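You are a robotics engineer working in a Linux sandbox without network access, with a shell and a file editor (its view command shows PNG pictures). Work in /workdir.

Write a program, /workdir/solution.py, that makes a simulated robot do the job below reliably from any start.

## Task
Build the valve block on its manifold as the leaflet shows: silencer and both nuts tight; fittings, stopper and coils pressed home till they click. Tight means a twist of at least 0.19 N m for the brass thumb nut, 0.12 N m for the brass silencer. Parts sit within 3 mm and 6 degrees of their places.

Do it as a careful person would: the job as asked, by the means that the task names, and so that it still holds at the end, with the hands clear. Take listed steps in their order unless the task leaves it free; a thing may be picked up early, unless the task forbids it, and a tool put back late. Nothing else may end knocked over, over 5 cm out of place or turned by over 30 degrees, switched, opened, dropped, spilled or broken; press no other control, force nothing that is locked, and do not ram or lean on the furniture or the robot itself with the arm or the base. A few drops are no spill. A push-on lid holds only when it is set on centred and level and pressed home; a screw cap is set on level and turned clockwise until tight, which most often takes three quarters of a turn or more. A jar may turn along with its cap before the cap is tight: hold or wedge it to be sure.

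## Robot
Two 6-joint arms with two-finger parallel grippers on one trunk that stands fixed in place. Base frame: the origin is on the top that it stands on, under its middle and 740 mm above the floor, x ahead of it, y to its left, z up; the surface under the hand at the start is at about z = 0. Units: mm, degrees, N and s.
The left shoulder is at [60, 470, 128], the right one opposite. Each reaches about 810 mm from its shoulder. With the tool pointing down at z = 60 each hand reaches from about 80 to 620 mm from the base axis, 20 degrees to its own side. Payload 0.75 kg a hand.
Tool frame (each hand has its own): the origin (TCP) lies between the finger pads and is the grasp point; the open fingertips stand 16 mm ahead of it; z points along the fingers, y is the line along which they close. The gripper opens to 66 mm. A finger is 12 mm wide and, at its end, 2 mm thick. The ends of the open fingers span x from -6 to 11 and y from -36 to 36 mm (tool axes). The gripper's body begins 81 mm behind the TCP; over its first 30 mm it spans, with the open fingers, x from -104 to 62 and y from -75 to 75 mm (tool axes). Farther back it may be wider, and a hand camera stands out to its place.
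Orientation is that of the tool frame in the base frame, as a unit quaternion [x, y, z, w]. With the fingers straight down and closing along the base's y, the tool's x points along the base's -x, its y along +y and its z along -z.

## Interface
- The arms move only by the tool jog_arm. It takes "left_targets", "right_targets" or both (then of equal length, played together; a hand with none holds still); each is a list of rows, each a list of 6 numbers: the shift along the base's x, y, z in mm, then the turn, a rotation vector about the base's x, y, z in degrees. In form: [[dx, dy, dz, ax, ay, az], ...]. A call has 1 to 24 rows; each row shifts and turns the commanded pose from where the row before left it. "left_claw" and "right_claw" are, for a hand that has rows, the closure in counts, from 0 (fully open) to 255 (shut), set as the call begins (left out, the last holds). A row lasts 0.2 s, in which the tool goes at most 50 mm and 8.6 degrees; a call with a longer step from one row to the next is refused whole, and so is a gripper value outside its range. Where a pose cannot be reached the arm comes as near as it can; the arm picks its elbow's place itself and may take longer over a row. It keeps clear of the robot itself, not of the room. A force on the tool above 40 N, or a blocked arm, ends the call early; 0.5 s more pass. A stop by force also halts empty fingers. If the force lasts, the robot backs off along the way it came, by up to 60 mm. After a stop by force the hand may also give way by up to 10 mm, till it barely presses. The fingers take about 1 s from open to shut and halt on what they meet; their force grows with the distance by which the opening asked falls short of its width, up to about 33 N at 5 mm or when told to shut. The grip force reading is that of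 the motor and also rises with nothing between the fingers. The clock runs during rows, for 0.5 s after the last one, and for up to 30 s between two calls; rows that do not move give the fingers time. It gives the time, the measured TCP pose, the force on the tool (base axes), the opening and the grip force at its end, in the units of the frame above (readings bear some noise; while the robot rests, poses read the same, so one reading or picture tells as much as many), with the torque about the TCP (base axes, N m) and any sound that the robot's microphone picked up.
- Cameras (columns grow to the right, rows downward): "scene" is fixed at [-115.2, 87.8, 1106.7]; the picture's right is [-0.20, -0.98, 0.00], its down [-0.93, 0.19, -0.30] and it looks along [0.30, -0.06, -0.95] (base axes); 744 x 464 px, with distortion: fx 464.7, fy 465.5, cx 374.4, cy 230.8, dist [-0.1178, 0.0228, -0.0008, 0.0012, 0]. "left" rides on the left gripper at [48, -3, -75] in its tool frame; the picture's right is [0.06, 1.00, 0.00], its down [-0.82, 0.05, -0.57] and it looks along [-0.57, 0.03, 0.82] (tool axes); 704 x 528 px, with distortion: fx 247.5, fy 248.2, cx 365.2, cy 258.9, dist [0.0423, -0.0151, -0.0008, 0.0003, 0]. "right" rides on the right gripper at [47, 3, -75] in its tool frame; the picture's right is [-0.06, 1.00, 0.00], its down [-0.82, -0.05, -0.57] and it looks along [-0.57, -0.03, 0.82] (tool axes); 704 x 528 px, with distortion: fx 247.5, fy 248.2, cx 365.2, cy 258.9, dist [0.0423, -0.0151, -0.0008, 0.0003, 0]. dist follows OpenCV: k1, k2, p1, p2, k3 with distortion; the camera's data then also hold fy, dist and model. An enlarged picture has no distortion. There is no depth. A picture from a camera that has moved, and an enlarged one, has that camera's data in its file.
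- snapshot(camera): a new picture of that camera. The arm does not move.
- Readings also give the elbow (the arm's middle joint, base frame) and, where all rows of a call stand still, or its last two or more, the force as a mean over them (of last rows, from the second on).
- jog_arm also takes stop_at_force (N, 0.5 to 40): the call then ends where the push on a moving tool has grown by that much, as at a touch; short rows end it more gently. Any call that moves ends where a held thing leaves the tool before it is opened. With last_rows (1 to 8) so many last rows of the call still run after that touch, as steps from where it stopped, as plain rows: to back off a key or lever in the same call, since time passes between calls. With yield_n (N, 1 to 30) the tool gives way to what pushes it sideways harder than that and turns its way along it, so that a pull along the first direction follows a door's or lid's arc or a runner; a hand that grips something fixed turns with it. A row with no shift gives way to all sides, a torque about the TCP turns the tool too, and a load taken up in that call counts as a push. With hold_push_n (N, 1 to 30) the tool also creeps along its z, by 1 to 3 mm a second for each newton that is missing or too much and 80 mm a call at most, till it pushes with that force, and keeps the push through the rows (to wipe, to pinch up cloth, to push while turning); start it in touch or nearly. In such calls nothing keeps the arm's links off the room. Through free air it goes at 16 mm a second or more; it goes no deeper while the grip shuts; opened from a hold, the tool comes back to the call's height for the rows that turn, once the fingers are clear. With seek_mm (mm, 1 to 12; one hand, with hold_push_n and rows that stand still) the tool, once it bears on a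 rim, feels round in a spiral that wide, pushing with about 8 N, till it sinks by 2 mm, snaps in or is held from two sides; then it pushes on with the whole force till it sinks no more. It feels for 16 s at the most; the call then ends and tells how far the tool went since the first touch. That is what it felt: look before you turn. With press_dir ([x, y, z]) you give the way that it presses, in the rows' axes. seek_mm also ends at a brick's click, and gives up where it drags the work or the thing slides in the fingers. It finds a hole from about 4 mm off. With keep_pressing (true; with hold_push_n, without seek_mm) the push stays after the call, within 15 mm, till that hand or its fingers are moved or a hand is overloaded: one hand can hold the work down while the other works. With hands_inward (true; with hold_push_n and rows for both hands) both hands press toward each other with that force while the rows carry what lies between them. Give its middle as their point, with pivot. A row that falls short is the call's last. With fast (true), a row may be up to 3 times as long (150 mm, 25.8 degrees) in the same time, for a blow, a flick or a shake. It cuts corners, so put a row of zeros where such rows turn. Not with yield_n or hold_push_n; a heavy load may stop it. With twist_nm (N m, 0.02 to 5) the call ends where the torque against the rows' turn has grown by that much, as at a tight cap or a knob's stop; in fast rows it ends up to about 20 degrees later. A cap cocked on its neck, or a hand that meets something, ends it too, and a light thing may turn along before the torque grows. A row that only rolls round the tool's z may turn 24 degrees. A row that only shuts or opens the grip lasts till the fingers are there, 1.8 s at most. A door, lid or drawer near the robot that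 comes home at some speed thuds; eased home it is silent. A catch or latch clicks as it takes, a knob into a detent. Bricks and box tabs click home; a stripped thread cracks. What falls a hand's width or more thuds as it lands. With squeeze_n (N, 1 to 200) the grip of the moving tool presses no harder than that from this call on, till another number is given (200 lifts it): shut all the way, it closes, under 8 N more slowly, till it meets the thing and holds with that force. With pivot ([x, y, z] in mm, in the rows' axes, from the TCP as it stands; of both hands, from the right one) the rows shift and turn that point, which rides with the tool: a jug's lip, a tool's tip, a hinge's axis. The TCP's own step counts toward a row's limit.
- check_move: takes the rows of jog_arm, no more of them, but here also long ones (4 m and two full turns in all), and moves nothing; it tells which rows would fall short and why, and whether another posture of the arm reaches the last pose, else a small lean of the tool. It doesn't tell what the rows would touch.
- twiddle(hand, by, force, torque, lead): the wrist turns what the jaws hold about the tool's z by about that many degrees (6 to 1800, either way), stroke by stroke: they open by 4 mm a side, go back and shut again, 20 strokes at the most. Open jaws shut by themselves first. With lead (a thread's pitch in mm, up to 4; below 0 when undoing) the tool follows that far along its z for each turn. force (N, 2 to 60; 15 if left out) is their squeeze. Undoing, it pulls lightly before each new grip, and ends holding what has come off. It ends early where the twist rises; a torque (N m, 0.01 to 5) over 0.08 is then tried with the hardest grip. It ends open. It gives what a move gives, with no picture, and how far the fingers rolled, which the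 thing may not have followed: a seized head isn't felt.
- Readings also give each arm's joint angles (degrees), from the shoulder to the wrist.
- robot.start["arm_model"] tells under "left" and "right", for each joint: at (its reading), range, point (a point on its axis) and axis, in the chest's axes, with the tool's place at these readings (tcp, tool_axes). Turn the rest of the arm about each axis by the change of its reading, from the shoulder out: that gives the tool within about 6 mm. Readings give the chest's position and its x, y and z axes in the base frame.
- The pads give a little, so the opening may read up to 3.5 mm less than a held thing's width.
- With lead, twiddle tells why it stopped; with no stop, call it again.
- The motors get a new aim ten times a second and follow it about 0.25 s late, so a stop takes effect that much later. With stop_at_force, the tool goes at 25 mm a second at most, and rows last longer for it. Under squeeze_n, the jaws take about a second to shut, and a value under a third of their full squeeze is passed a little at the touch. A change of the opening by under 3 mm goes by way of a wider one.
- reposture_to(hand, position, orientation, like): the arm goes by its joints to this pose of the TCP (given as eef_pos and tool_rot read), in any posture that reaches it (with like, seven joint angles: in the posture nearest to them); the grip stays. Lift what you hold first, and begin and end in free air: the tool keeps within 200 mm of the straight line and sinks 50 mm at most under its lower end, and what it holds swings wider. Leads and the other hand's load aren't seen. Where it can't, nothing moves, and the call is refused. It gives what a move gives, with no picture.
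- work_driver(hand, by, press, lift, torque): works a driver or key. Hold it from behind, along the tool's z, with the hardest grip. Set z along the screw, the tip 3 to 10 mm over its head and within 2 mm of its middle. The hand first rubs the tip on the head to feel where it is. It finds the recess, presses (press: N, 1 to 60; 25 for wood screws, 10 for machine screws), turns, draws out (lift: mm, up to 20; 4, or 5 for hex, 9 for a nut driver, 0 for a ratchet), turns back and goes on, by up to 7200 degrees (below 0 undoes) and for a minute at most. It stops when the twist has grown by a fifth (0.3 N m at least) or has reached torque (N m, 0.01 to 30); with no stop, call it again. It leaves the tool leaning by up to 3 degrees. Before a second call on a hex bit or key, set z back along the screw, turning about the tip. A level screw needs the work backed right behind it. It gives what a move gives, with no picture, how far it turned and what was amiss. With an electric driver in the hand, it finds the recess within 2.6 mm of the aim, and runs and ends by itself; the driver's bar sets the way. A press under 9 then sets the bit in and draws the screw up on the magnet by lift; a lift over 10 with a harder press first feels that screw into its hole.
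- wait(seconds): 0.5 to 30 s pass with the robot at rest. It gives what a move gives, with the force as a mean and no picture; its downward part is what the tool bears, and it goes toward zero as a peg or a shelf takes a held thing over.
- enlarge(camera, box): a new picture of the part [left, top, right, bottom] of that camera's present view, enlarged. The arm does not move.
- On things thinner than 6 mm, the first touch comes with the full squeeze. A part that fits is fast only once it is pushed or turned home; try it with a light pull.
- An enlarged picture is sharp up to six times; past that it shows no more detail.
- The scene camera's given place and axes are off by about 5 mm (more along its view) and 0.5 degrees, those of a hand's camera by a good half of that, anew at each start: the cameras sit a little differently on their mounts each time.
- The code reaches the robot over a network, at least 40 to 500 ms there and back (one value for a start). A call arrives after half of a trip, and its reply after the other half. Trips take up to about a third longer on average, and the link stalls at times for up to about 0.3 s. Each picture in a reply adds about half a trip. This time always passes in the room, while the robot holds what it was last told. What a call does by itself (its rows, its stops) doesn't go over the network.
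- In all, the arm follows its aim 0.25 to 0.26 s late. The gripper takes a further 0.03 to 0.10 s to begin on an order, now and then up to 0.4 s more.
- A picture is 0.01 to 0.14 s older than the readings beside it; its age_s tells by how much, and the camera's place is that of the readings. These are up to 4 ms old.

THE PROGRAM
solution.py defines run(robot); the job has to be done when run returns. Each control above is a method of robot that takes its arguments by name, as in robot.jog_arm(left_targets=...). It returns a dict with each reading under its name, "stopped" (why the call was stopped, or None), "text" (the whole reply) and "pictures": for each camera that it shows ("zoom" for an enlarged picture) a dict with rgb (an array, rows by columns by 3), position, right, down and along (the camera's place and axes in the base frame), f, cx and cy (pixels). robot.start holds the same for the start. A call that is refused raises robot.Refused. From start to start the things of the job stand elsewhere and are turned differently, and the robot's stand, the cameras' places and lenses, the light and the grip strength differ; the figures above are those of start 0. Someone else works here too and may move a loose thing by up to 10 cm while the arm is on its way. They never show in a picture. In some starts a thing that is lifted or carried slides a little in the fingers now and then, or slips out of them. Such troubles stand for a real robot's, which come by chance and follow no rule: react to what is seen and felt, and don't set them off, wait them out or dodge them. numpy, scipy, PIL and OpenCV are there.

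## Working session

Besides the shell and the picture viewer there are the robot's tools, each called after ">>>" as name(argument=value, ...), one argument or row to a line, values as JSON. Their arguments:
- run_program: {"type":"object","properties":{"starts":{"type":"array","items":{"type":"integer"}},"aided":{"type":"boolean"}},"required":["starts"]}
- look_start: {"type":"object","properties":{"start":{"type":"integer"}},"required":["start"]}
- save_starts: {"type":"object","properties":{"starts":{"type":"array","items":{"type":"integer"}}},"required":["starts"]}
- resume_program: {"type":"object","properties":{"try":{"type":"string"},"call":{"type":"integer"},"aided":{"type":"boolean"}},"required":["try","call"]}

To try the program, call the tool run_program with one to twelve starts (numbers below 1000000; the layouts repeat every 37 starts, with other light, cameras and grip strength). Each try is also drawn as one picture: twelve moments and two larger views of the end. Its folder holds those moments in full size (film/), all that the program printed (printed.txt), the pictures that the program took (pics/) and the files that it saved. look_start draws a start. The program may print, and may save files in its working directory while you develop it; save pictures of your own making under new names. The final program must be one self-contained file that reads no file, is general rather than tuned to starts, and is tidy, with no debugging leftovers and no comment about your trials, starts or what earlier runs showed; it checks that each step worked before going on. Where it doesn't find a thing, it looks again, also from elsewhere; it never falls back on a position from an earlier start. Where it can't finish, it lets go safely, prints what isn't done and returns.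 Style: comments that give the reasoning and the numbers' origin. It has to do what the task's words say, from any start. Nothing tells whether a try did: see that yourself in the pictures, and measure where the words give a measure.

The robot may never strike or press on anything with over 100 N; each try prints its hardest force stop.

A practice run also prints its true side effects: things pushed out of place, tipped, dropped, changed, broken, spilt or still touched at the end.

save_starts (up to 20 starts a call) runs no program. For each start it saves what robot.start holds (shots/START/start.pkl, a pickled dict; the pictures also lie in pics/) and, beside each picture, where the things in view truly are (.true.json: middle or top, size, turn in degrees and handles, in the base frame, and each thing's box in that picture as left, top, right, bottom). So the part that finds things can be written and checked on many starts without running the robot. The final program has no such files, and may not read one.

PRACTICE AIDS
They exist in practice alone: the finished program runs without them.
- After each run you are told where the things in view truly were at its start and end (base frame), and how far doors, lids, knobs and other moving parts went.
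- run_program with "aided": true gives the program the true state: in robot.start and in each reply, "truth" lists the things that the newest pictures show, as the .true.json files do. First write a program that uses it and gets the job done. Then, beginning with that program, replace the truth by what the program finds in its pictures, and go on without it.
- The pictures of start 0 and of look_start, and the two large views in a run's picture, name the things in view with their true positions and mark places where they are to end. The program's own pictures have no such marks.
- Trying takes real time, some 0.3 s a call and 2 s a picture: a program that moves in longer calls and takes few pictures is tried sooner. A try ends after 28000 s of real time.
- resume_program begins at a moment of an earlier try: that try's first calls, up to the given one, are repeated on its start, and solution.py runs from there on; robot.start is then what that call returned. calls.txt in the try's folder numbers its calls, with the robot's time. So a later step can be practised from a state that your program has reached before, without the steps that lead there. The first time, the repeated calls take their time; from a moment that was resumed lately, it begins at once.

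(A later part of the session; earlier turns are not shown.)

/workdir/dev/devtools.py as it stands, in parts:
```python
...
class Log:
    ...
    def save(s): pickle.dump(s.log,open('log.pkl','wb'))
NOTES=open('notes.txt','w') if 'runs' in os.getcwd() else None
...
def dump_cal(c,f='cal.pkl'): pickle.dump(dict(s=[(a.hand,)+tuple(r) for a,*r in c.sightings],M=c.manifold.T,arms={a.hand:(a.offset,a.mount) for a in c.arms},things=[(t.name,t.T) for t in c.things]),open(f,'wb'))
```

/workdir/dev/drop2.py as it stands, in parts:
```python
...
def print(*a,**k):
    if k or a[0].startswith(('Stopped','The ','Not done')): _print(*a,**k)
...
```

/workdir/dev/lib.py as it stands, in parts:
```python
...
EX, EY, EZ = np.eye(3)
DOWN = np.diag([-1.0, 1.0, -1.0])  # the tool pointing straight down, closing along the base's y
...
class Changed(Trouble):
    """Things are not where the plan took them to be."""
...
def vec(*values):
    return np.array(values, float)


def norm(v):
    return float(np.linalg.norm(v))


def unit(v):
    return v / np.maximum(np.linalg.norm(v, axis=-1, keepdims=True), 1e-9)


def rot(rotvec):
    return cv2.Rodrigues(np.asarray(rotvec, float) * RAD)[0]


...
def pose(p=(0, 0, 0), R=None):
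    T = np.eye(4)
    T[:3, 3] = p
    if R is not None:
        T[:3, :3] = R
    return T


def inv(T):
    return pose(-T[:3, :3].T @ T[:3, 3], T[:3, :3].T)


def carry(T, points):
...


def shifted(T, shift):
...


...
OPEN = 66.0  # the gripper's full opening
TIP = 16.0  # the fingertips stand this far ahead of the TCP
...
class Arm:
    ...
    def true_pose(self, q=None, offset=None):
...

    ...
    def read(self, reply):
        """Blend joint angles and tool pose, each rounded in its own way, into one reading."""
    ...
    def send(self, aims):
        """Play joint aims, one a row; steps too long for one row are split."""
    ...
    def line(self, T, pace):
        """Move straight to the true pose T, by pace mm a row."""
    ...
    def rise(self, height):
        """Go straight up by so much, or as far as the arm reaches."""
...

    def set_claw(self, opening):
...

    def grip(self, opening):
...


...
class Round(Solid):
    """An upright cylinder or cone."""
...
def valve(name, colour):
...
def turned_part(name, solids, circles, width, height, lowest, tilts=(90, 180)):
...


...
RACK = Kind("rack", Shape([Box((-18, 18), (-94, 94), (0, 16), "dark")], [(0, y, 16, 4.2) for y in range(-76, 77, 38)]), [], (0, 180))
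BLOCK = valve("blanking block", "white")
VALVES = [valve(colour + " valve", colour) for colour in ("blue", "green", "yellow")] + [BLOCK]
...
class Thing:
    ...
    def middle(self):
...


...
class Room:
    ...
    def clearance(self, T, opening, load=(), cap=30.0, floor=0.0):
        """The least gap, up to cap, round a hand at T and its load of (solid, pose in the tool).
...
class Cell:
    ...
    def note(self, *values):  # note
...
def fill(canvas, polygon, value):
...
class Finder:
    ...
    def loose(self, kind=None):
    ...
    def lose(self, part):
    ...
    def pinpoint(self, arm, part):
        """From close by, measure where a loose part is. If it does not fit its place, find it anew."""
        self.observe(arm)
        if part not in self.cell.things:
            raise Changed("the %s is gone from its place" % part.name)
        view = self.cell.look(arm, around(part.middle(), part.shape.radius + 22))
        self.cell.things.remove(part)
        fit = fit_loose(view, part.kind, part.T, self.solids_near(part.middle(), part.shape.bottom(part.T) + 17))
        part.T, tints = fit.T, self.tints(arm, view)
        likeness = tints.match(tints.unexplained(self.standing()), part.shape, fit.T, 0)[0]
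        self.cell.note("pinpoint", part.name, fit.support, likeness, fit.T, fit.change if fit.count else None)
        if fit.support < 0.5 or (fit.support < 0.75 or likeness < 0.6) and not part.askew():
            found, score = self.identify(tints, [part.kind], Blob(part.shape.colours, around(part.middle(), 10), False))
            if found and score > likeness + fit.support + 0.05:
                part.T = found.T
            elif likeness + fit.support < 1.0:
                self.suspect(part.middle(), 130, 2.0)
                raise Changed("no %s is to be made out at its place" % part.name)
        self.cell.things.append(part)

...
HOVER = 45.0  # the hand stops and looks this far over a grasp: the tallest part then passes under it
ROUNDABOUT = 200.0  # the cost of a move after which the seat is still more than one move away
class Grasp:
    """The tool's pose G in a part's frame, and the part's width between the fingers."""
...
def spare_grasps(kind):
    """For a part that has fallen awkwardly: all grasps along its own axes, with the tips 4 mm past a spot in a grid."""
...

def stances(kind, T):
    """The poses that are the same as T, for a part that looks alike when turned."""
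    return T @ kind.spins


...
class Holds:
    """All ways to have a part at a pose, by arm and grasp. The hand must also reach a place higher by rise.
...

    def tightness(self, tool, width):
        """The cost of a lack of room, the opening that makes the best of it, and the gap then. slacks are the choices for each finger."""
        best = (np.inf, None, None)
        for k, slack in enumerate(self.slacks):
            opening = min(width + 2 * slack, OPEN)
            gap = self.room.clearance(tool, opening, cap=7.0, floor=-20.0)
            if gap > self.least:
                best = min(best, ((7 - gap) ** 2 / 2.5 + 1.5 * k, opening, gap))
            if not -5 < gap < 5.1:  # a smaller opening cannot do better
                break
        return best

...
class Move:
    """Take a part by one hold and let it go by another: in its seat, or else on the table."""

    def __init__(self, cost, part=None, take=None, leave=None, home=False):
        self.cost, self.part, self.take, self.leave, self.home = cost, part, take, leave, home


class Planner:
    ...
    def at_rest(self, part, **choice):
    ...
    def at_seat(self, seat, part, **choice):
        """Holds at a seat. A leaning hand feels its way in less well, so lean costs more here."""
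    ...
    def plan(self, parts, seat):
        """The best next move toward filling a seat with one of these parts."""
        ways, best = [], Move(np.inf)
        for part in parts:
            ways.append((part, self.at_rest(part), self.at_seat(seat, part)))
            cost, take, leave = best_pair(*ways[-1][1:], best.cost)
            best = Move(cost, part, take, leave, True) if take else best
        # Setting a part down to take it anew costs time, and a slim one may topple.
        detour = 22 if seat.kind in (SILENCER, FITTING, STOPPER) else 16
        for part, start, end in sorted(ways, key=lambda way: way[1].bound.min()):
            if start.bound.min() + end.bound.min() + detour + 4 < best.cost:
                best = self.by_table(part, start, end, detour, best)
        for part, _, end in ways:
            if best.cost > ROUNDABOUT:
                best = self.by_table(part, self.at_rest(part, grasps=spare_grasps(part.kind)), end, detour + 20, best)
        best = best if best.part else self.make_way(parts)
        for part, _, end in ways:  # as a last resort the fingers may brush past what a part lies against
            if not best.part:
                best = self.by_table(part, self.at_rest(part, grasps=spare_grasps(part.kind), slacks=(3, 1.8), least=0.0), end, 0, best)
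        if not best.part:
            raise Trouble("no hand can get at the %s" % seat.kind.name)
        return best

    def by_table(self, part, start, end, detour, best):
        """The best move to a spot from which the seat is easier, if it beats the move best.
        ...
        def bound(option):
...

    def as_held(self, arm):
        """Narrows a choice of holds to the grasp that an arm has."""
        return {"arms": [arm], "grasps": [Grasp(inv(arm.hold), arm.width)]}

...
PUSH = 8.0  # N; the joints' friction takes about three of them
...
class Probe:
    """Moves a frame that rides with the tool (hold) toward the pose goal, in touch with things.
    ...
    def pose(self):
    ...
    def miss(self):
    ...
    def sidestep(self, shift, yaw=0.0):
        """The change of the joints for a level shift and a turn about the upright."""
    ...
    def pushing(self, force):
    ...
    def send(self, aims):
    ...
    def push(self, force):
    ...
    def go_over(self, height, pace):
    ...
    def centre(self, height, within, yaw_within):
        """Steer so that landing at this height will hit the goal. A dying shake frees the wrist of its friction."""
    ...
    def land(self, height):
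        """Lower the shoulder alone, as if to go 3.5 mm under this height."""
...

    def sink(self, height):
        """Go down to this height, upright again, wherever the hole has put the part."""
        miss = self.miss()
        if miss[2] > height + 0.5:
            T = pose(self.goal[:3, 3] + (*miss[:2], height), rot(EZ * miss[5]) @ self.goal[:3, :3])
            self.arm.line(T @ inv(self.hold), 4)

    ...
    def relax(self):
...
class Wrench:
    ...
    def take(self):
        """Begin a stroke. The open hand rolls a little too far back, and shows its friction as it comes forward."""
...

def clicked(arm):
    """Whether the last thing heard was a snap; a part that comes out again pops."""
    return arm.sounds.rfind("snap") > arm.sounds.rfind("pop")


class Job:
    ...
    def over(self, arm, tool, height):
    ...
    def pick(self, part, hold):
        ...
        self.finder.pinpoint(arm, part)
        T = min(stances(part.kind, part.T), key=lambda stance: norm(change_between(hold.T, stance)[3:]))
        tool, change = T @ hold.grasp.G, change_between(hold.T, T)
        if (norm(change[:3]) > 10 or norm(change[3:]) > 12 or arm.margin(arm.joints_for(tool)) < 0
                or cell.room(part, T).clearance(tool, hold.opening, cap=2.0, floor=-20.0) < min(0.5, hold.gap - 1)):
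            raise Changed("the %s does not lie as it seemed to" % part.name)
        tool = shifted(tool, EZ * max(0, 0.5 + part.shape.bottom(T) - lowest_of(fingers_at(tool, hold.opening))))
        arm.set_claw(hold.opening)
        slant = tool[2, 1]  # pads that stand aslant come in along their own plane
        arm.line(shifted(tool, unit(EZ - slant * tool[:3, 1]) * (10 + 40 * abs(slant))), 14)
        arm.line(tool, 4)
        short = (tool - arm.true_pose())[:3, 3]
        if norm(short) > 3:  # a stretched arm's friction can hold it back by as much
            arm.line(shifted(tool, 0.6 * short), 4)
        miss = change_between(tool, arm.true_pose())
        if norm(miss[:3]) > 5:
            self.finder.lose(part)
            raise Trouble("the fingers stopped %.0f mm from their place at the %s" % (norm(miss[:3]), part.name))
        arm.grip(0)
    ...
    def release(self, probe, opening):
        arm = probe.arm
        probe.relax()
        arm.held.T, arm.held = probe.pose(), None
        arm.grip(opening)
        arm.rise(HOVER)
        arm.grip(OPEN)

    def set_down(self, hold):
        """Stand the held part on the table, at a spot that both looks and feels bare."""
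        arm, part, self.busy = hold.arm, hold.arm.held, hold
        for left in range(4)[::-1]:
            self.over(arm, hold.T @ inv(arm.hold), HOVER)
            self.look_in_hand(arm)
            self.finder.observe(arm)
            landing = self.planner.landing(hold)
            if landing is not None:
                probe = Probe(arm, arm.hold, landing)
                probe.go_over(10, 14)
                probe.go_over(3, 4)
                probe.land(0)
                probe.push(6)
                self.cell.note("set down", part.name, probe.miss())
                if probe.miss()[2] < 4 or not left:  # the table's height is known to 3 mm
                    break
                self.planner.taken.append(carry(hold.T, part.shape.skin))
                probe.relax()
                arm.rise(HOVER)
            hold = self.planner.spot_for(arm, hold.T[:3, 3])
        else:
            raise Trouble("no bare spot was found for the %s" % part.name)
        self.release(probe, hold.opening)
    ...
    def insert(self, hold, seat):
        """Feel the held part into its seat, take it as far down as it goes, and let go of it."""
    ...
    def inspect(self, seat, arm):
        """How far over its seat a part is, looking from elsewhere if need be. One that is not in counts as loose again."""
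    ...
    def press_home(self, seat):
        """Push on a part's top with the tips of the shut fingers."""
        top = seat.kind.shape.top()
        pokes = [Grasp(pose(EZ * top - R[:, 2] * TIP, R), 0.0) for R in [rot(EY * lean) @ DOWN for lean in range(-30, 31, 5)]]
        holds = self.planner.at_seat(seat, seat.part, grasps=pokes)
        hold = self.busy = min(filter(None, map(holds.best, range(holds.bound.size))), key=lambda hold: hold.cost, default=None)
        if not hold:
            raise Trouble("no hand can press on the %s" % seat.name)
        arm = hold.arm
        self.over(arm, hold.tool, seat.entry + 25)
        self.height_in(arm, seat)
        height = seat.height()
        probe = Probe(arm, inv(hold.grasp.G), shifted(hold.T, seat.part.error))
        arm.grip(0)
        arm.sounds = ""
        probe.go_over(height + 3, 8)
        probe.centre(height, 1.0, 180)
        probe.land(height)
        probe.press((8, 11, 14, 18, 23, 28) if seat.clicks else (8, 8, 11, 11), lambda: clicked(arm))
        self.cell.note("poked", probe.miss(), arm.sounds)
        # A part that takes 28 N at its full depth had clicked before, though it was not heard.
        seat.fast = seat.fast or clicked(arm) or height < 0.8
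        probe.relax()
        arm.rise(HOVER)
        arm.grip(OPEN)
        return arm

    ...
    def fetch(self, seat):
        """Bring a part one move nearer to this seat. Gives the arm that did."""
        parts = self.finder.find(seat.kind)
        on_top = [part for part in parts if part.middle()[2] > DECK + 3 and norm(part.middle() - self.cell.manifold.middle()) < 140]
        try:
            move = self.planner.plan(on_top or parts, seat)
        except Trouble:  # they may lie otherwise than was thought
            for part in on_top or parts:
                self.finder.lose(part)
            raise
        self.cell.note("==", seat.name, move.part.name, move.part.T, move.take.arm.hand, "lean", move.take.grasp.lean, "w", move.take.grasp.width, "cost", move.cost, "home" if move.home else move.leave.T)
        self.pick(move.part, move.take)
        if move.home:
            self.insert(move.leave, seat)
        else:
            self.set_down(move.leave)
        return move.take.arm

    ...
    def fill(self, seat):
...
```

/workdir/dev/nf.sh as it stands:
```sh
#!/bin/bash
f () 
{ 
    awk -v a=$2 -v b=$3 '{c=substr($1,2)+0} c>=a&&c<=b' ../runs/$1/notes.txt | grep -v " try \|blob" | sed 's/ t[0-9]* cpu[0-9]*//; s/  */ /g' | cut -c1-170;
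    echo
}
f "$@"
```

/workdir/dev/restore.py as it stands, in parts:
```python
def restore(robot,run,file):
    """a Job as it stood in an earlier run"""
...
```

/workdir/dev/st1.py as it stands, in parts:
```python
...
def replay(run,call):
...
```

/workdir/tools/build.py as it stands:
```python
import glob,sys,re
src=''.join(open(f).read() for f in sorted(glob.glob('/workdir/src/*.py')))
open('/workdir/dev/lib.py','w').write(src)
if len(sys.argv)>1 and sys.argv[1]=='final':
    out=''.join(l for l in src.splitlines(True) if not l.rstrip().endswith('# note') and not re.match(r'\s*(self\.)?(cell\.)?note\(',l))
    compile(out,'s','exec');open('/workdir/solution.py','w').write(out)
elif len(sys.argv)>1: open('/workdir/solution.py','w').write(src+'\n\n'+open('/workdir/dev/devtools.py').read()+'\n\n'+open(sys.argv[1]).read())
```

```bash
cd /workdir/dev; ./nf.sh 034_start302 621 715; ./nf.sh 034_start303 569 756 | head -70; ./nf.sh 034_start308 570 700
```

```text
c621 DROP strap @(64.6 398.2 14.6 h-87 t6)
c623 TROUBLE the strap slipped out of the fingers
c636 == strap strap @(381.0 370.5 8.6 h-86 t90) left lean 90.00 w 10.00 cost 312.62 @(196.2 90.0 6.9 h0 t50)
c640 pinpoint strap 0.85 0.52 @(384.3 370.4 10.3 h-86 t90) [ 0.31 3.31 1.69 -0.1 0.06 -0.19]
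c643 gripped strap [-0.84 -0.17 0.32] 9.80 24.50
c647 in hand strap 0.93 184 [-0.18 -0.55 0.1 -1.13 0.44 -0.05] 9.80
c648 far end 0.85 75 [ 0.14 0.4 0.51 -0.23 0.94 -0.08]
c653 set down strap [-1.4 2.27 1.19 0.36 0.22 0.22]
c674 == strap strap @(200.6 89.7 9.1 h-0 t90) left lean 90.00 w 10.00 cost 310.21 @(196.2 90.0 6.9 h0 t50)
c677 pinpoint strap 0.93 0.53 @(200.6 91.0 9.9 h-0 t90) [ 0.02 1.25 0.84 -0. -0.05 0.05]
c680 gripped strap [ 0.02 0.3 -0.17] 9.50 23.90
c683 in hand strap 0.93 180 [ 0.12 -0.54 -1.34 -1.26 0.44 0.08] 9.50
c684 far end 0.82 76 [ 0.11 0.36 0.31 -0.33 0.71 -0.04]
c689 set down strap [-0.57 1.84 1.69 0.09 0.09 0.18]
c711 == strap strap @(201.9 90.7 8.7 h-0 t90) left lean 90.00 w 10.00 cost 310.23 @(196.2 90.0 6.9 h0 t50)
c715 pinpoint strap 0.94 0.54 @(201.7 91.9 9.7 h-0 t90) [-0.17 1.13 1.04 -0.02 -0.11 0.02]

c569 DROP blanking block @(-0.6 186.2 17.3 h171 t13)
c571 TROUBLE the blanking block slipped out of the fingers
c586 study blanking block 4 1.42 1.61 0.53 700 @(266.3 126.1 7.1 h173 t38)
c586 == blanking block blanking block @(267.0 150.6 11.5 h-96 t90) left lean 90.00 w 56 cost 92.52 @(122.0 186.9 10.9 h-150 t90)
c589 pinpoint blanking block 0.58 0.31 @(269.8 151.0 11.6 h-96 t90) [-2.81 -0.15 0.04 -0.28 -0.12 0.02]
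c589 TROUBLE no blanking block is to be made out at its place
c595 == blanking block blanking block @(267.8 150.6 12.0 h-96 t90) left lean 90.00 w 56 cost 92.31 @(122.0 186.9 10.9 h-150 t90)
c598 pinpoint blanking block 0.58 0.31 @(269.5 151.1 11.6 h-96 t90) [ 1.68 -0.35 -0.39 0.26 0.01 0.03]
c598 TROUBLE no blanking block is to be made out at its place
c620 == blanking block blanking block @(268.3 150.0 10.5 h-97 t90) left lean 90.00 w 56 cost 93.64 @(122.0 186.9 10.9 h-150 t90)
c623 pinpoint blanking block 0.55 0.33 @(269.5 151.1 11.8 h-96 t90) [ 1.8 -0.33 1.3 0.26 0.01 0.75]
c623 TROUBLE no blanking block is to be made out at its place
c638 study blanking block 4 1.42 1.09 0.53 567 @(266.6 130.0 2.1 h-7 t26)
c638 == blanking block blanking block @(266.6 130.0 2.1 h-7 t26) left lean 10.00 w 56 cost 18.63 home
c641 pinpoint blanking block 0.58 0.64 @(266.9 128.3 3.1 h-7 t28) [ 0.51 -1.27 0.83 -1.76 -0.12 -0.41]
c644 gripped blanking block [-0.52 -0.58 0.49] 55.80 26.60
c648 in hand blanking block 0.69 222 [ -1.59 0.17 -0.98 1.07 -15.61 0.54] 55.80
c650 in hand blanking block 0.70 200 [ 0.16 0.52 -1. 0.25 -0.17 0.14] 55.80
c650 sight 0.81 148 [ 0.74 -0.24 -0.61 0. -0.34 0.12]
c653 centred [-0.08 -0.42 12.15 0.16 -0.11 0.01]
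c660 felt False [-6.48 -3.37 5.62 0.95 -0.72 -0.61] tool [3.07 6.47 1.45] 5 [ 0.7 -1.7 9.6] [-0.9 -1.4 7.9] [-2.3 -1.8 7. ] [-4.4 -2.4 6.7] [-1.4 -0.5 -4.5 -2.6 6.7] [-6.
c660 pressed False [-6.48 -3.37 5.62 0.95 -0.72 -0.61] 
c664 in hand blanking block 0.73 196 [-1.07 1.08 0.48 0.02 -0.4 0.67] 55.80
c664 sight 0.82 148 [ 0.7 -0.45 -0.68 0.11 -0.37 0.15]
c668 centred [ 0.15 -0.67 9.04 -0.09 0.16 0.03]
c680 felt False [-3.35 -2.06 5.23 3.23 -3.23 -0.98] tool [1.94 3.35 0.69] 10 [ 0.2 -1. 6.9] [-1.1 -1.7 5.4] [-2.5 -2.9 4.3] [-2.8 -2.8 4.2] [-0.8 0.1 -2.8 -2.8 4.4] [-2.8
c680 pressed False [-3.35 -2.06 5.23 3.23 -3.23 -0.98] 
c684 in hand blanking block 0.72 193 [ 0.21 -0.03 -0.64 0.2 -0.04 -0.1 ] 55.80
c684 sight 0.74 148 [ 0.66 -0.05 -0.64 0.04 -0.31 0.15]
c686 centred [ 0.24 -0.08 10.9 0.05 0.41 -0.33]
c699 felt False [-5.36 -2.19 5.69 3.01 -3.7 -1.04] tool [2.12 5.35 0.67] 11 [ 0.3 -0. 8.2] [-0.8 -0.5 6.8] [-1.3 -1.2 5.9] [-2.5 -1.8 5.7] [ 0. 0.7 -2.6 -1.6 5.9] [-4.3 -
c699 pressed False [-5.36 -2.19 5.69 3.01 -3.7 -1.04] 
c703 in hand blanking block 0.70 199 [-2.09 -1.13 3.74 -0.06 -0.17 0. ] 55.80
c703 TROUBLE the blanking block did not go in
c708 in hand blanking block 0.60 151 [ 0.63 -0.11 0.26 0.08 0.4 -0.37] 55.60
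c713 set down blanking block [ 1.56 1.66 0.31 0.55 -0.51 -0.98]
c719 == blanking block blanking block @(141.8 121.8 0.0 h30 t0) left lean 10.00 w 56 cost 14.17 home
c723 pinpoint blanking block 0.98 0.05 @(140.0 124.1 27.8 h29 t179) [-0.02 0.02 -0.22 0.06 0.08 -0.1 ]
c723 TROUBLE the blanking block does not lie as it seemed to
c735 == blanking block blanking block @(140.0 124.1 27.8 h29 t179) left lean 140.00 w 22 cost 111.84 @(212.0 186.9 27.9 h-150 t90)
c738 pinpoint blanking block 0.76 0.80 @(140.0 122.6 28.1 h29 t179) [ 0.84 1.17 0.29 -0.26 -0.56 -0.34]
c741 gripped blanking block [-0.18 0.6 -1.81] 21.20 27.10
c745 in hand blanking block 0.72 245 [0.29 0.95 0.04 1.1 0.53 0.78] 21.20
c750 set down blanking block [-0.26 1.62 1.22 0.43 0.75 -0.08]
c754 TROUBLE GAVE UP blanking block

c570 pinpoint blanking block 0.71 0.92 @(93.5 -39.0 -0.6 h45 t1) [-0.51 0.06 0.02 -0.16 0.02 -0.05]
c573 gripped blanking block [1.05 0.32 0.9 ] 55.00 33.20
c576 DROP blanking block @(-7.7 -58.9 78.8 h-6 t2)
c578 TROUBLE the blanking block slipped out of the fingers
c604 study blanking block 4 0.92 1.25 0.42 841 @(252.4 -78.4 54.6 h90 t74)
c652 study blanking block 4 1.12 1.25 0.46 727 @(251.8 -68.6 54.2 h-1 t34)
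c691 TROUBLE no blanking block was found
c691 TROUBLE GAVE UP blanking block
```

```bash
cd /workdir/dev; ./nf.sh 034_start314 574 680 | head -30; ./nf.sh 034_start318 530 640 | head -30; python3 near.py 034_start314:575-640:363,116,11 034_start318:537-600:321,-4,35 034_start308:577-695:252,-67,51 034_start303:570-600:255,138,11 034_start302:640-680:205,89,9:130
```

```text
c574 == left nut thumb nut @(169.5 58.5 0.0 h75 t0) left lean 0.00 w 26 cost 1.14 home
c579 pinpoint thumb nut 0.80 0.97 @(169.3 57.9 -0.2 h75 t0) [-0.66 0.03 -0.2 -0.01 -0.03 0. ]
c582 gripped thumb nut [1.46 0.23 0.87] 25.10 23.50
c585 in hand thumb nut 0.87 142 [-1.16 1.02 0.21 0.21 0.21 -0.01] 24.60
c585 sight 0.70 132 [-0.09 0.15 0.34 -0.09 -0.16 0.07]
c587 centred [ 0.26 -0.39 17.08 -0.07 -0.11 0.02]
c590 felt True [ 0.36 -0.05 6.95 0.6 0.3 -0.05] tool [-0.22 0.28 0. ] 1 [ 0.3 0.1 12. ] [ 0.4 -0.1 6.9]
c591 in hand thumb nut 0.89 214 [-0.72 0.01 0.31 0.07 -0.46 0.02] 24.60
c591 before release [ 0.27 -0.05 6.54 0.21 0.15 -0.06]
c592 pressed True [ 0.77 -0.76 6.55 0.18 0.13 -0.07] 
c597 sight 0.79 130 [ 0.28 0.23 0.45 -0.34 0.01 0.06]
c597 height left nut 0.80 137 0.00 [-0.27 -0.11 7.08 0.54 -0.21 0. ]
c597 TROUBLE no hand can get at the thumb nut
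c608 study thumb nut 4 1.75 1.79 0.85 230 @(366.2 123.4 5.0 h-95 t46)
c608 TROUBLE no hand can get at the thumb nut
c619 study thumb nut 4 1.80 1.85 0.91 234 @(366.2 123.5 5.0 h-95 t46)
c619 TROUBLE no hand can get at the thumb nut
c630 study thumb nut 4 1.79 1.84 0.90 234 @(366.2 123.5 5.1 h-95 t46)
c630 TROUBLE no hand can get at the thumb nut
c647 study thumb nut 4 1.78 1.85 0.88 233 @(366.1 123.4 5.0 h-95 t46)
c647 TROUBLE no hand can get at the thumb nut
c658 study thumb nut 4 1.81 1.86 0.91 229 @(366.2 123.4 5.0 h-95 t46)
c658 TROUBLE no hand can get at the thumb nut
c669 study thumb nut 4 1.79 1.82 0.91 229 @(366.2 123.4 5.1 h-95 t46)
c669 TROUBLE no hand can get at the thumb nut
c669 TROUBLE GAVE UP right nut
c673 == coil 1 coil @(106.5 -130.0 0.5 h0 t0) left lean 10.00 w 22 cost 12.37 home
c677 pinpoint coil 0.75 0.86 @(108.0 -131.1 -1.0 h-0 t0) [ 1.52 -1.1 -1.5 0.31 -0.04 0. ]
c680 gripped coil [ 0.54 0.41 -1.71] 20.80 22.80

c531 pinpoint thumb nut 0.88 0.97 @(392.5 -85.1 0.3 h-0 t0) [-0.24 -1.67 0.01 -0.15 0.05 0. ]
c534 gripped thumb nut [-0.85 -1.02 -1.32] 24.30 32.20
c536 DROP thumb nut @(-39.8 -83.8 99.0 h83 t1)
c538 TROUBLE the thumb nut slipped out of the fingers
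c555 study thumb nut 4 1.42 1.95 0.43 281 @(328.3 4.2 31.4 h-136 t55)
c555 TROUBLE no hand can get at the thumb nut
c569 study thumb nut 4 1.85 1.95 0.88 293 @(321.1 -2.7 26.3 h-115 t1)
c569 TROUBLE no hand can get at the thumb nut
c580 study thumb nut 4 1.87 1.94 0.89 278 @(321.2 -2.7 26.3 h34 t0)
c580 TROUBLE no hand can get at the thumb nut
c592 study thumb nut 4 1.87 1.93 0.88 278 @(321.2 -2.6 26.2 h-21 t1)
c592 TROUBLE no hand can get at the thumb nut
c605 study thumb nut 4 1.88 1.96 0.90 290 @(321.2 -2.7 26.3 h-52 t0)
c605 TROUBLE no hand can get at the thumb nut
c616 study thumb nut 4 1.88 1.94 0.90 293 @(321.1 -2.6 26.2 h16 t0)
c616 TROUBLE no hand can get at the thumb nut
c616 TROUBLE GAVE UP left nut
c629 study thumb nut 4 1.87 1.94 0.88 292 @(321.1 -2.7 26.3 h89 t1)
c629 TROUBLE no hand can get at the thumb nut
```

View /tmp/m.png

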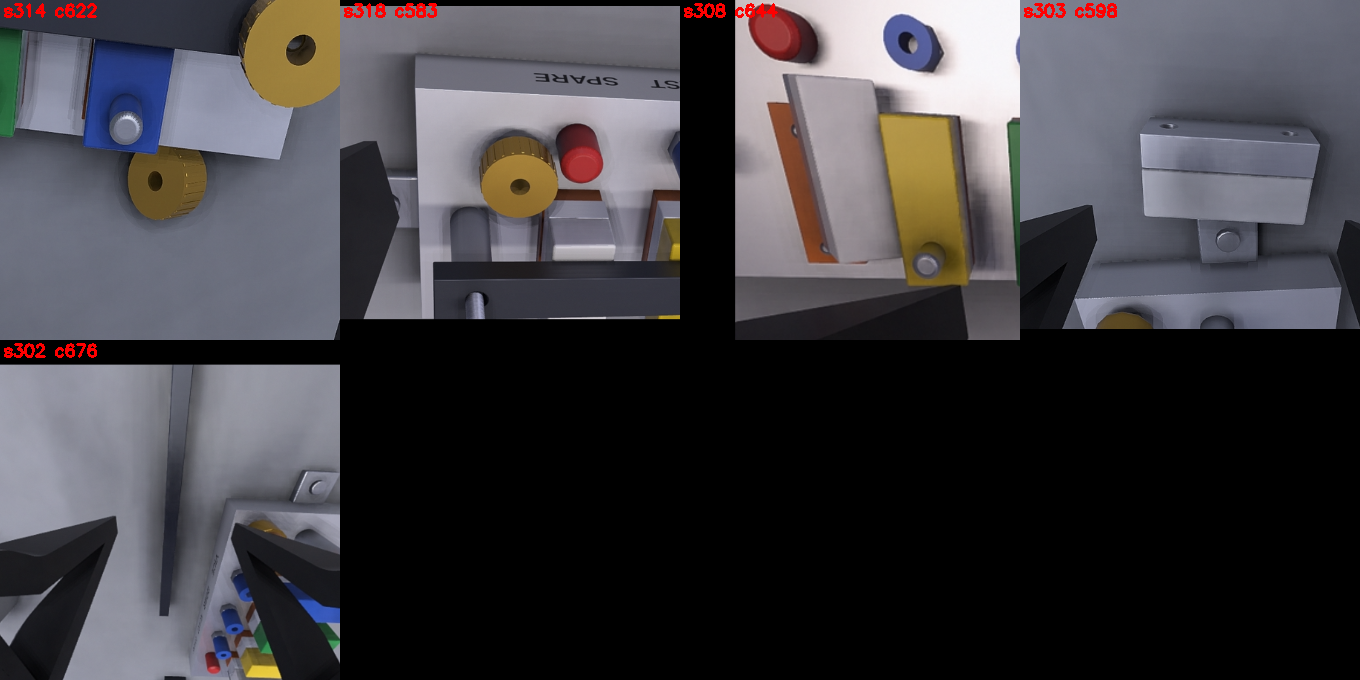

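```bash
cd /workdir; cat tools/res.sh; cat dev/restore.py 2>/dev/null | head -60; cat dev/devtools.py; cat dev/st1.py; cat dev/off.py; ls runs/034_start314/*.pkl runs/034_start318/*.pkl runs/034_start302/*.pkl runs/034_start308/*.pkl runs/034_start303/*.pkl | tr '\n' ' '
```

```text
#!/bin/bash
# res.sh RUN_startN STATE NSEATS : build a program that goes on from a dumped state
cat > /workdir/dev/res.py <<X
exec(open('/workdir/dev/restore.py').read())
def run(robot):
  try:
    robot,job=restore(robot,'$1','state_$2.pkl')
    for seat in [s for s in job.seats if not s.done][:$3]:
        dump_cal(job.cell);job.fill(seat)
  except Exception:
    import traceback;traceback.print_exc(file=NOTES);NOTES.flush()
  robot.save();dump_cal(job.cell)
X
cd /workdir && python3 tools/build.py dev/res.py
def restore(robot,run,file):
    """a Job as it stood in an earlier run"""
    d='/workdir/runs/'+run+'/';first=pickle.load(open(d+'log.pkl','rb'))[0][2];st=pickle.load(open(d+file,'rb'))
    for h in ('left','right'): first['pictures'][h]['rgb']=np.zeros((528,704,3),np.uint8)
    robot.start=first;robot=Log(robot);job=Job(robot);c=job.cell
    r=robot.wait(seconds=0.5)
    for a in c.arms:
        a.offset,a.mount=st['arms'][a.hand];a.read(r);a.find_aim();a.set_claw(a.opening)
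    kinds={k.name:k for k in job.finder.stock};fixed={'manifold':MANIFOLD,'leaflet':STAND,"leaflet's foot":STAND_FOOT}
    for n,T in st['things']:
        if n in kinds: c.things.append(Part(kinds[n],T,2.))
        elif n in fixed: c.things.append(Thing(n,fixed[n],T))
        if n=='manifold': c.manifold=c.things[-1]
    for s in job.seats:
        for p in job.finder.loose(s.kind):
            if norm(p.T[:3,3]-job.place_of(s)[:3,3])<8 and not s.part: p.seat,s.part=s,p;s.done=s.fast=True
    job.finder.doubt*=.05
    return robot,job
import pickle, time, os
np.set_printoptions(suppress=True,linewidth=200,precision=2)
class Log:
    def __init__(s,robot): s.r=robot; s.log=[('start',{},s.slim(robot.start))]; s.start=robot.start; s.Refused=robot.Refused
    def slim(s,r):
        r=dict(r); r['pictures']={c:{k:v for k,v in p.items() if k!='rgb'} for c,p in r.get('pictures',{}).items()}; return r
    def __getattr__(s,n):
        def f(**k):
            r=getattr(s.r,n)(**k); s.log.append((n,k,s.slim(r))); return r
        return f
    def save(s): pickle.dump(s.log,open('log.pkl','wb'))
NOTES=open('notes.txt','w') if 'runs' in os.getcwd() else None
def _short(v):
    if isinstance(v,np.ndarray) and v.shape==(4,4): return '@(%.1f %.1f %.1f h%.0f t%.0f)'%(*v[:3,3],heading(v[:3,0] if abs(v[2,2])>.7 else v[:3,2]),angle_between(v[:3,2],EZ))
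    if isinstance(v,(float,np.floating)): return '%.2f'%v
    return str(v)
def _note(self,*values):
    log=self.robot.log;t=next((r['time'] for _,_,r in log[::-1] if 'time' in r),0)
    print('c%d t%.0f cpu%.0f'%(len(log)-1,t,time.process_time()),*map(_short,values),file=NOTES,flush=True)
Cell.note=_note
def dump_cal(c,f='cal.pkl'): pickle.dump(dict(s=[(a.hand,)+tuple(r) for a,*r in c.sightings],M=c.manifold.T,arms={a.hand:(a.offset,a.mount) for a in c.arms},things=[(t.name,t.T) for t in c.things]),open(f,'wb'))
# replays a dumped study: st1.py RUN_startN call [plan]
from off import *
import sys
def replay(run,call):
    R=Run(run);f=max((f for f in glob.glob(R.d+'study_*.pkl') if int(f.split('_')[-1][:-4])<=call),key=lambda f:int(f.split('_')[-1][:-4]))
    d=pickle.load(open(f,'rb'));R,job=offline(run,call=call);c=job.cell;F=job.finder
    kinds={k.name:k for k in F.stock};c.things=[t for t in c.things if not isinstance(t,Part)]+[Part(kinds[n],T,2.) for n,T in d['things'] if n in kinds]
    for s in job.seats:
        s.part=None;s.done=False
        for p in F.loose(s.kind):
            if norm(p.T[:3,3]-job.place_of(s)[:3,3])<8 and not s.part: p.seat,s.part=s,p;s.done=s.fast=True
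    kind=kinds[d['kind']];F.greys={a:d['greys'].get(a.hand) for a in c.arms};F.fallen[kind]=d['point']
    js=[j for j,p in enumerate(R.pics) if d['calls'][0]<=p[0]<d['calls'][1]]
    last=next(r for n,k,r in R.log[:d['calls'][1]][::-1] if 'left_opening' in r)
    for a in c.arms: a.read(last)
    def look(arm,points=None):
        j=js.pop(0);v=R.view(j);arm.q=R.A[v.hand].q;return v
    c.look=look;c.travel=lambda *a:None;c.note=lambda *v:print(run[4:],call,*[x if not isinstance(x,np.ndarray) else (x[:3,3].round(),round(tilt_of(x))) for x in [round(x,2) if isinstance(x,float) else x for x in v]],flush=True)
    F.study(kind,d['point'],d['guess']);return R,job,kind
if __name__=='__main__':
  for spec in sys.argv[1:]:
    run,call,*plan=spec.split(':');R,job,kind=replay(run,int(call))
    if plan:
        seat=next(s for s in job.seats if s.kind is kind and not s.done);t=time.process_time()
        try:
            m=job.planner.plan([job.cell.things[-1]],seat);print('  ',m.part.name,m.cost,m.take.arm.hand,'w',m.take.grasp.width,'open',m.take.opening,'gap',m.take.gap,'lean',angle_between(m.take.tool[:3,2],-EZ),tilt_of(m.leave.T),time.process_time()-t)
        except Trouble as e: print(e)
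# a Job from a saved state, with no robot
from draw import *
import time
class Fake:
    Refused=RuntimeError
    def __init__(s,start): s.start=start
    def check_move(s,**k): return {'text':'fine'}
def offline(run,call=None,before=None):
    R=Run(run);calls=sorted(int(f.split('_')[-1][:-4]) for f in glob.glob(R.d+'state_*.pkl'))
    if call is None: call=calls[before]
    else: call=max(c for c in calls if c<=call)
    st=pickle.load(open(R.d+'state_%d.pkl'%call,'rb'));job=Job(Fake(R.start));c=job.cell
    for a in c.arms: a.offset,a.mount=st['arms'][a.hand]
    kinds={k.name:k for k in job.finder.stock};fixed={'manifold':MANIFOLD,'leaflet':STAND,"leaflet's foot":STAND_FOOT}
    for n,T in st['things']:
        if n in kinds: c.things.append(Part(kinds[n],T,2.))
        elif n in fixed: c.things.append(Thing(n,fixed[n],T))
        if n=='manifold': c.manifold=c.things[-1]
    for s in job.seats:
        for p in job.finder.loose(s.kind):
            if norm(p.T[:3,3]-job.place_of(s)[:3,3])<8 and not s.part: p.seat,s.part=s,p;s.done=s.fast=True
    return R,job
runs/034_start302/cal.pkl runs/034_start302/log.pkl runs/034_start302/state_104.pkl runs/034_start302/state_130.pkl runs/034_start302/state_161.pkl runs/034_start302/state_197.pkl runs/034_start302/state_236.pkl runs/034_start302/state_269.pkl runs/034_start302/state_293.pkl runs/034_start302/state_314.pkl runs/034_start302/state_334.pkl runs/034_start302/state_442.pkl runs/034_start302/state_487.pkl runs/034_start302/state_530.pkl runs/034_start302/state_612.pkl runs/034_start302/state_84.pkl runs/034_start302/study_353.pkl runs/034_start303/cal.pkl runs/034_start303/log.pkl runs/034_start303/state_121.pkl runs/034_start303/state_142.pkl runs/034_start303/state_168.pkl runs/034_start303/state_191.pkl runs/034_start303/state_265.pkl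 runs/034_start303/state_313.pkl runs/034_start303/state_338.pkl runs/034_start303/state_367.pkl runs/034_start303/state_421.pkl runs/034_start303/state_491.pkl runs/034_start303/state_518.pkl runs/034_start303/state_560.pkl runs/034_start303/state_91.pkl runs/034_start303/study_457.pkl runs/034_start303/study_579.pkl runs/034_start303/study_631.pkl runs/034_start308/cal.pkl runs/034_start308/log.pkl runs/034_start308/state_133.pkl runs/034_start308/state_154.pkl runs/034_start308/state_175.pkl runs/034_start308/state_242.pkl runs/034_start308/state_297.pkl runs/034_start308/state_324.pkl runs/034_start308/state_350.pkl runs/034_start308/state_372.pkl runs/034_start308/state_415.pkl runs/034_start308/state_466.pkl runs/034_start308/state_511.pkl runs/034_start308/state_553.pkl runs/034_start308/state_98.pkl runs/034_start308/study_596.pkl runs/034_start308/study_640.pkl runs/034_start314/cal.pkl runs/034_start314/log.pkl runs/034_start314/state_106.pkl runs/034_start314/state_130.pkl runs/034_start314/state_150.pkl runs/034_start314/state_168.pkl runs/034_start314/state_196.pkl runs/034_start314/state_252.pkl runs/034_start314/state_275.pkl runs/034_start314/state_301.pkl runs/034_start314/state_337.pkl runs/034_start314/state_385.pkl runs/034_start314/state_423.pkl runs/034_start314/state_447.pkl runs/034_start314/state_487.pkl runs/034_start314/state_530.pkl runs/034_start314/state_597.pkl runs/034_start314/state_669.pkl runs/034_start314/state_715.pkl runs/034_start314/state_735.pkl runs/034_start314/state_80.pkl runs/034_start314/study_354.pkl runs/034_start314/study_548.pkl runs/034_start314/study_601.pkl runs/034_start314/study_612.pkl runs/034_start314/study_623.pkl runs/034_start314/study_640.pkl runs/034_start314/study_651.pkl runs/034_start314/study_662.pkl runs/034_start318/cal.pkl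 runs/034_start318/log.pkl runs/034_start318/state_128.pkl runs/034_start318/state_149.pkl runs/034_start318/state_172.pkl runs/034_start318/state_192.pkl runs/034_start318/state_214.pkl runs/034_start318/state_249.pkl runs/034_start318/state_269.pkl runs/034_start318/state_295.pkl runs/034_start318/state_344.pkl runs/034_start318/state_366.pkl runs/034_start318/state_386.pkl runs/034_start318/state_426.pkl runs/034_start318/state_484.pkl runs/034_start318/state_526.pkl runs/034_start318/state_616.pkl runs/034_start318/state_706.pkl runs/034_start318/state_79.pkl runs/034_start318/state_791.pkl runs/034_start318/state_853.pkl runs/034_start318/study_548.pkl runs/034_start318/study_561.pkl runs/034_start318/study_573.pkl runs/034_start318/study_585.pkl runs/034_start318/study_597.pkl runs/034_start318/study_609.pkl runs/034_start318/study_621.pkl runs/034_start318/study_634.pkl runs/034_start318/study_646.pkl runs/034_start318/study_659.pkl runs/034_start318/study_672.pkl runs/034_start318/study_685.pkl runs/034_start318/study_698.pkl 
```

```bash
cd /workdir; python3 - <<'E'
import sys
sys.path.insert(0,'/workdir/tools'); from sub import sub
sub('c_shapes','''BLOCK = valve(''','''SPOT = turned_part("spot", [Round(1, (-10, 0))], (), 0, 0, 0)  # no part: a point to put the fingertips on
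BLOCK = valve(''')
sub('f_find','''            elif likeness + fit.support < 1.0:
''','''            elif fit.support + max(likeness, 0.55 * (part.kind is BLOCK)) < 1.0:
''')
sub('g_plan','''def stances(kind, T):''','''def pokes(height):
    """The shut fingers with their tips at this height over a part's origin."""
    return [Grasp(pose(EZ * height - R[:, 2] * TIP, R), 0.0) for R in [rot(EY * lean) @ DOWN for lean in range(-30, 31, 5)]]


def stances(kind, T):''')
sub('g_plan','''    def tightness(self, tool, width):''','''    def cheapest(self):
        return min(filter(None, map(self.best, range(self.bound.size))), key=lambda hold: hold.cost, default=None)

    def tightness(self, tool, width):''')
sub('g_plan','''    """Take a part by one hold and let it go by another: in its seat, or else on the table."""

    def __init__(self, cost, part=None, take=None, leave=None, home=False):
        self.cost, self.part, self.take, self.leave, self.home = cost, part, take, leave, home
''','''    """Take a part by one hold and let it go by another, in its seat or else on the table; or only drag it some way."""

    def __init__(self, cost, part=None, take=None, leave=None, home=False, drag=None):
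        self.cost, self.part, self.take, self.leave, self.home, self.drag = cost, part, take, leave, home, drag
''')
sub('g_plan','''        for part, _, end in ways:  # as a last resort the fingers may brush past what a part lies against
            if not best.part:
                best = self.by_table(part, self.at_rest(part, grasps=spare_grasps(part.kind), slacks=(3, 1.8), least=0.0), end, 0, best)
''','''        for part, _, end in ways:  # as last resorts the fingers may brush past what a part lies against, or drag it
            if not best.part:
                best = self.by_table(part, self.at_rest(part, grasps=spare_grasps(part.kind), slacks=(3, 1.8), least=0.0), end, 0, best)
            best = best if best.part else self.draw_out(part)
''')
sub('g_plan','''    def as_held(self, arm):''','''    def draw_out(self, part):
        """A move that drags a part into the open by its top."""
        room, skin = self.cell.room(part, part.T), carry(part.T, part.shape.skin)
        top = skin[np.argmax(skin[:, 2] - np.linalg.norm((skin - part.middle())[:, :2], axis=1))]
        hold = Holds(self, SPOT, pose(top), room, slacks=(0,), grasps=pokes(0)).cheapest()
        if not hold:
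            return Move(np.inf)

        def worth(way):  # the room gained, if there is never less of it on the way
            load = [(solid, inv(hold.tool) @ part.T) for solid in part.shape.solids]
            gaps = [room.clearance(shifted(hold.tool, way * share), 0, load, 20.0, -20.0) for share in np.linspace(0, 1, 6)]
            return gaps[-1] - norm(way) / 3 - 10 * (gaps[0] - min(gaps))

        ways = [rot(EZ * angle) @ EX * length for angle in range(0, 360, 15) for length in (12, 18, 25)]
        return Move(ROUNDABOUT, part, hold, drag=max(ways, key=worth))

    def as_held(self, arm):''')
sub('i_job','''        top = seat.kind.shape.top()
        pokes = [Grasp(pose(EZ * top - R[:, 2] * TIP, R), 0.0) for R in [rot(EY * lean) @ DOWN for lean in range(-30, 31, 5)]]
        holds = self.planner.at_seat(seat, seat.part, grasps=pokes)
        hold = self.busy = min(filter(None, map(holds.best, range(holds.bound.size))), key=lambda hold: hold.cost, default=None)
''','''        hold = self.busy = self.planner.at_seat(seat, seat.part, grasps=pokes(seat.kind.shape.top())).cheapest()
''')
sub('i_job','''        slant = tool[2, 1]  # pads that stand aslant come in along their own plane
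        arm.line(shifted(tool, unit(EZ - slant * tool[:3, 1]) * (10 + 40 * abs(slant))), 14)
''','''        arm.line(drawn_back(tool), 14)
''')
sub('i_job','''def clicked(arm):''','''def drawn_back(tool):
    """The tool's pose just clear of a grasp. Pads that stand aslant come and go along their own plane."""
    slant = tool[2, 1]
    return shifted(tool, unit(EZ - slant * tool[:3, 1]) * (10 + 40 * abs(slant)))


def clicked(arm):''')
sub('i_job','''        arm.grip(opening)
        arm.rise(HOVER)
        arm.grip(OPEN)

    def set_down''','''        arm.grip(opening)
        if abs(arm.true_pose()[2, 1]) > 0.3:  # rising, the lower finger would flip the part
            arm.line(drawn_back(arm.true_pose()), 6)
        arm.rise(HOVER)
        arm.grip(OPEN)

    def drag(self, part, hold, way):
        """Press on a part with the shut fingers and draw it along: the pads cling better than what it lies on."""
        arm, middle, self.busy = hold.arm, part.middle(), hold
        arm.set_claw(OPEN)
        self.over(arm, hold.tool, HOVER)
        self.finder.pinpoint(arm, part)
        if norm(part.middle() - middle) > 8:
            raise Changed("the %s does not lie as it seemed to" % part.name)
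        probe = Probe(arm, inv(hold.grasp.G), shifted(hold.T, part.middle() - middle))
        self.finder.lose(part)
        arm.grip(0)
        probe.go_over(4, 8)
        probe.centre(0, 1.0, 180)
        probe.land(0)
        probe.drag(way[:2])
        self.cell.note("dragged", way, probe.miss())
        probe.relax()
        arm.rise(HOVER)
        arm.grip(OPEN)

    def set_down''')
sub('i_job','''"home" if move.home else move.leave.T)
        self.pick(move.part, move.take)
        if move.home:
            self.insert(move.leave, seat)
        else:
            self.set_down(move.leave)
''','''"home" if move.home else move.leave.T if move.leave else move.drag)
        if move.drag is not None:
            self.drag(move.part, move.take, move.drag)
        elif move.home:
            self.pick(move.part, move.take)
            self.insert(move.leave, seat)
        else:
            self.pick(move.part, move.take)
            self.set_down(move.leave)
''')
sub('h_feel','''    def sink(self, height):''','''    def drag(self, way):
        self.push(PUSH)
        aim, step = self.pushing(PUSH), self.sidestep(way + 3 * unit(way))  # the wrist yields by about 3 mm
        self.send([aim + step * share for share in np.linspace(0, 1, 10)])

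    def sink(self, height):''')
E
cat > tools/res2.sh <<'E'
#!/bin/bash
# res2.sh RUN_startN STATE NSEATS x,y,z : as res.sh, with the loose part of the next seat's kind nearest to x,y,z(old place) lost, fallen at $5
cat > /workdir/dev/res.py <<X
exec(open('/workdir/dev/restore.py').read())
def run(robot):
  try:
    robot,job=restore(robot,'$1','state_$2.pkl')
    todo=[s for s in job.seats if not s.done][:$3];kind=todo[0].kind
    for s in job.seats: s.thread=s.thread and None if 0 else s.thread
    p=min(job.finder.loose(kind),key=lambda p:norm(p.middle()-vec($4)));p.T=shifted(p.T,vec($5)-p.middle());job.finder.lose(p)
    _f=Job.finish
    def fin(self,seat,arm):
        if seat.thread: self.inspect(seat,arm);seat.done=True
        else: _f(self,seat,arm)
    Job.finish=fin
    for seat in todo:
        dump_cal(job.cell);job.fill(seat)
  except Exception:
    import traceback;traceback.print_exc(file=NOTES);NOTES.flush()
  robot.save();dump_cal(job.cell)
X
cd /workdir && python3 tools/build.py dev/res.py
E
chmod +x tools/res2.sh; python3 tools/build.py; cd dev; cat > dr1.py <<'E'
from st1 import *
for spec in sys.argv[1:]:
    run,call=spec.split(':');R,job,kind=replay(run,int(call));seat=next(s for s in job.seats if s.kind is kind and not s.done);t=time.process_time()
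    m=job.planner.plan([job.cell.things[-1]],seat);print(m.part.name,m.cost,m.take.arm.hand,m.take.grasp.lean,m.take.gap,m.drag,m.take.T[:3,3],time.process_time()-t)
E
python3 dr1.py 034_start314:608 034_start318:569; ../tools/res2.sh 034_start318 526 1 392,-85,9 321,-4,35
```

```text
start314 608 study thumb nut 4 1.75 1.79 0.85 230 (array([366., 123.,   5.]), 46)
thumb nut 200.0 left 0.0 6.555972439402976 [12.  0.  0.] [363.59 119.08  26.18] 10.031541419000002
start318 569 study thumb nut 4 1.85 1.95 0.88 293 (array([321.,  -3.,  26.]), 1)
thumb nut 200.0 right 14.999999999999995 6.389047664643661 [-12.5  -21.65   0.  ] [321.36  -0.63  44.17] 8.110597755999997
```

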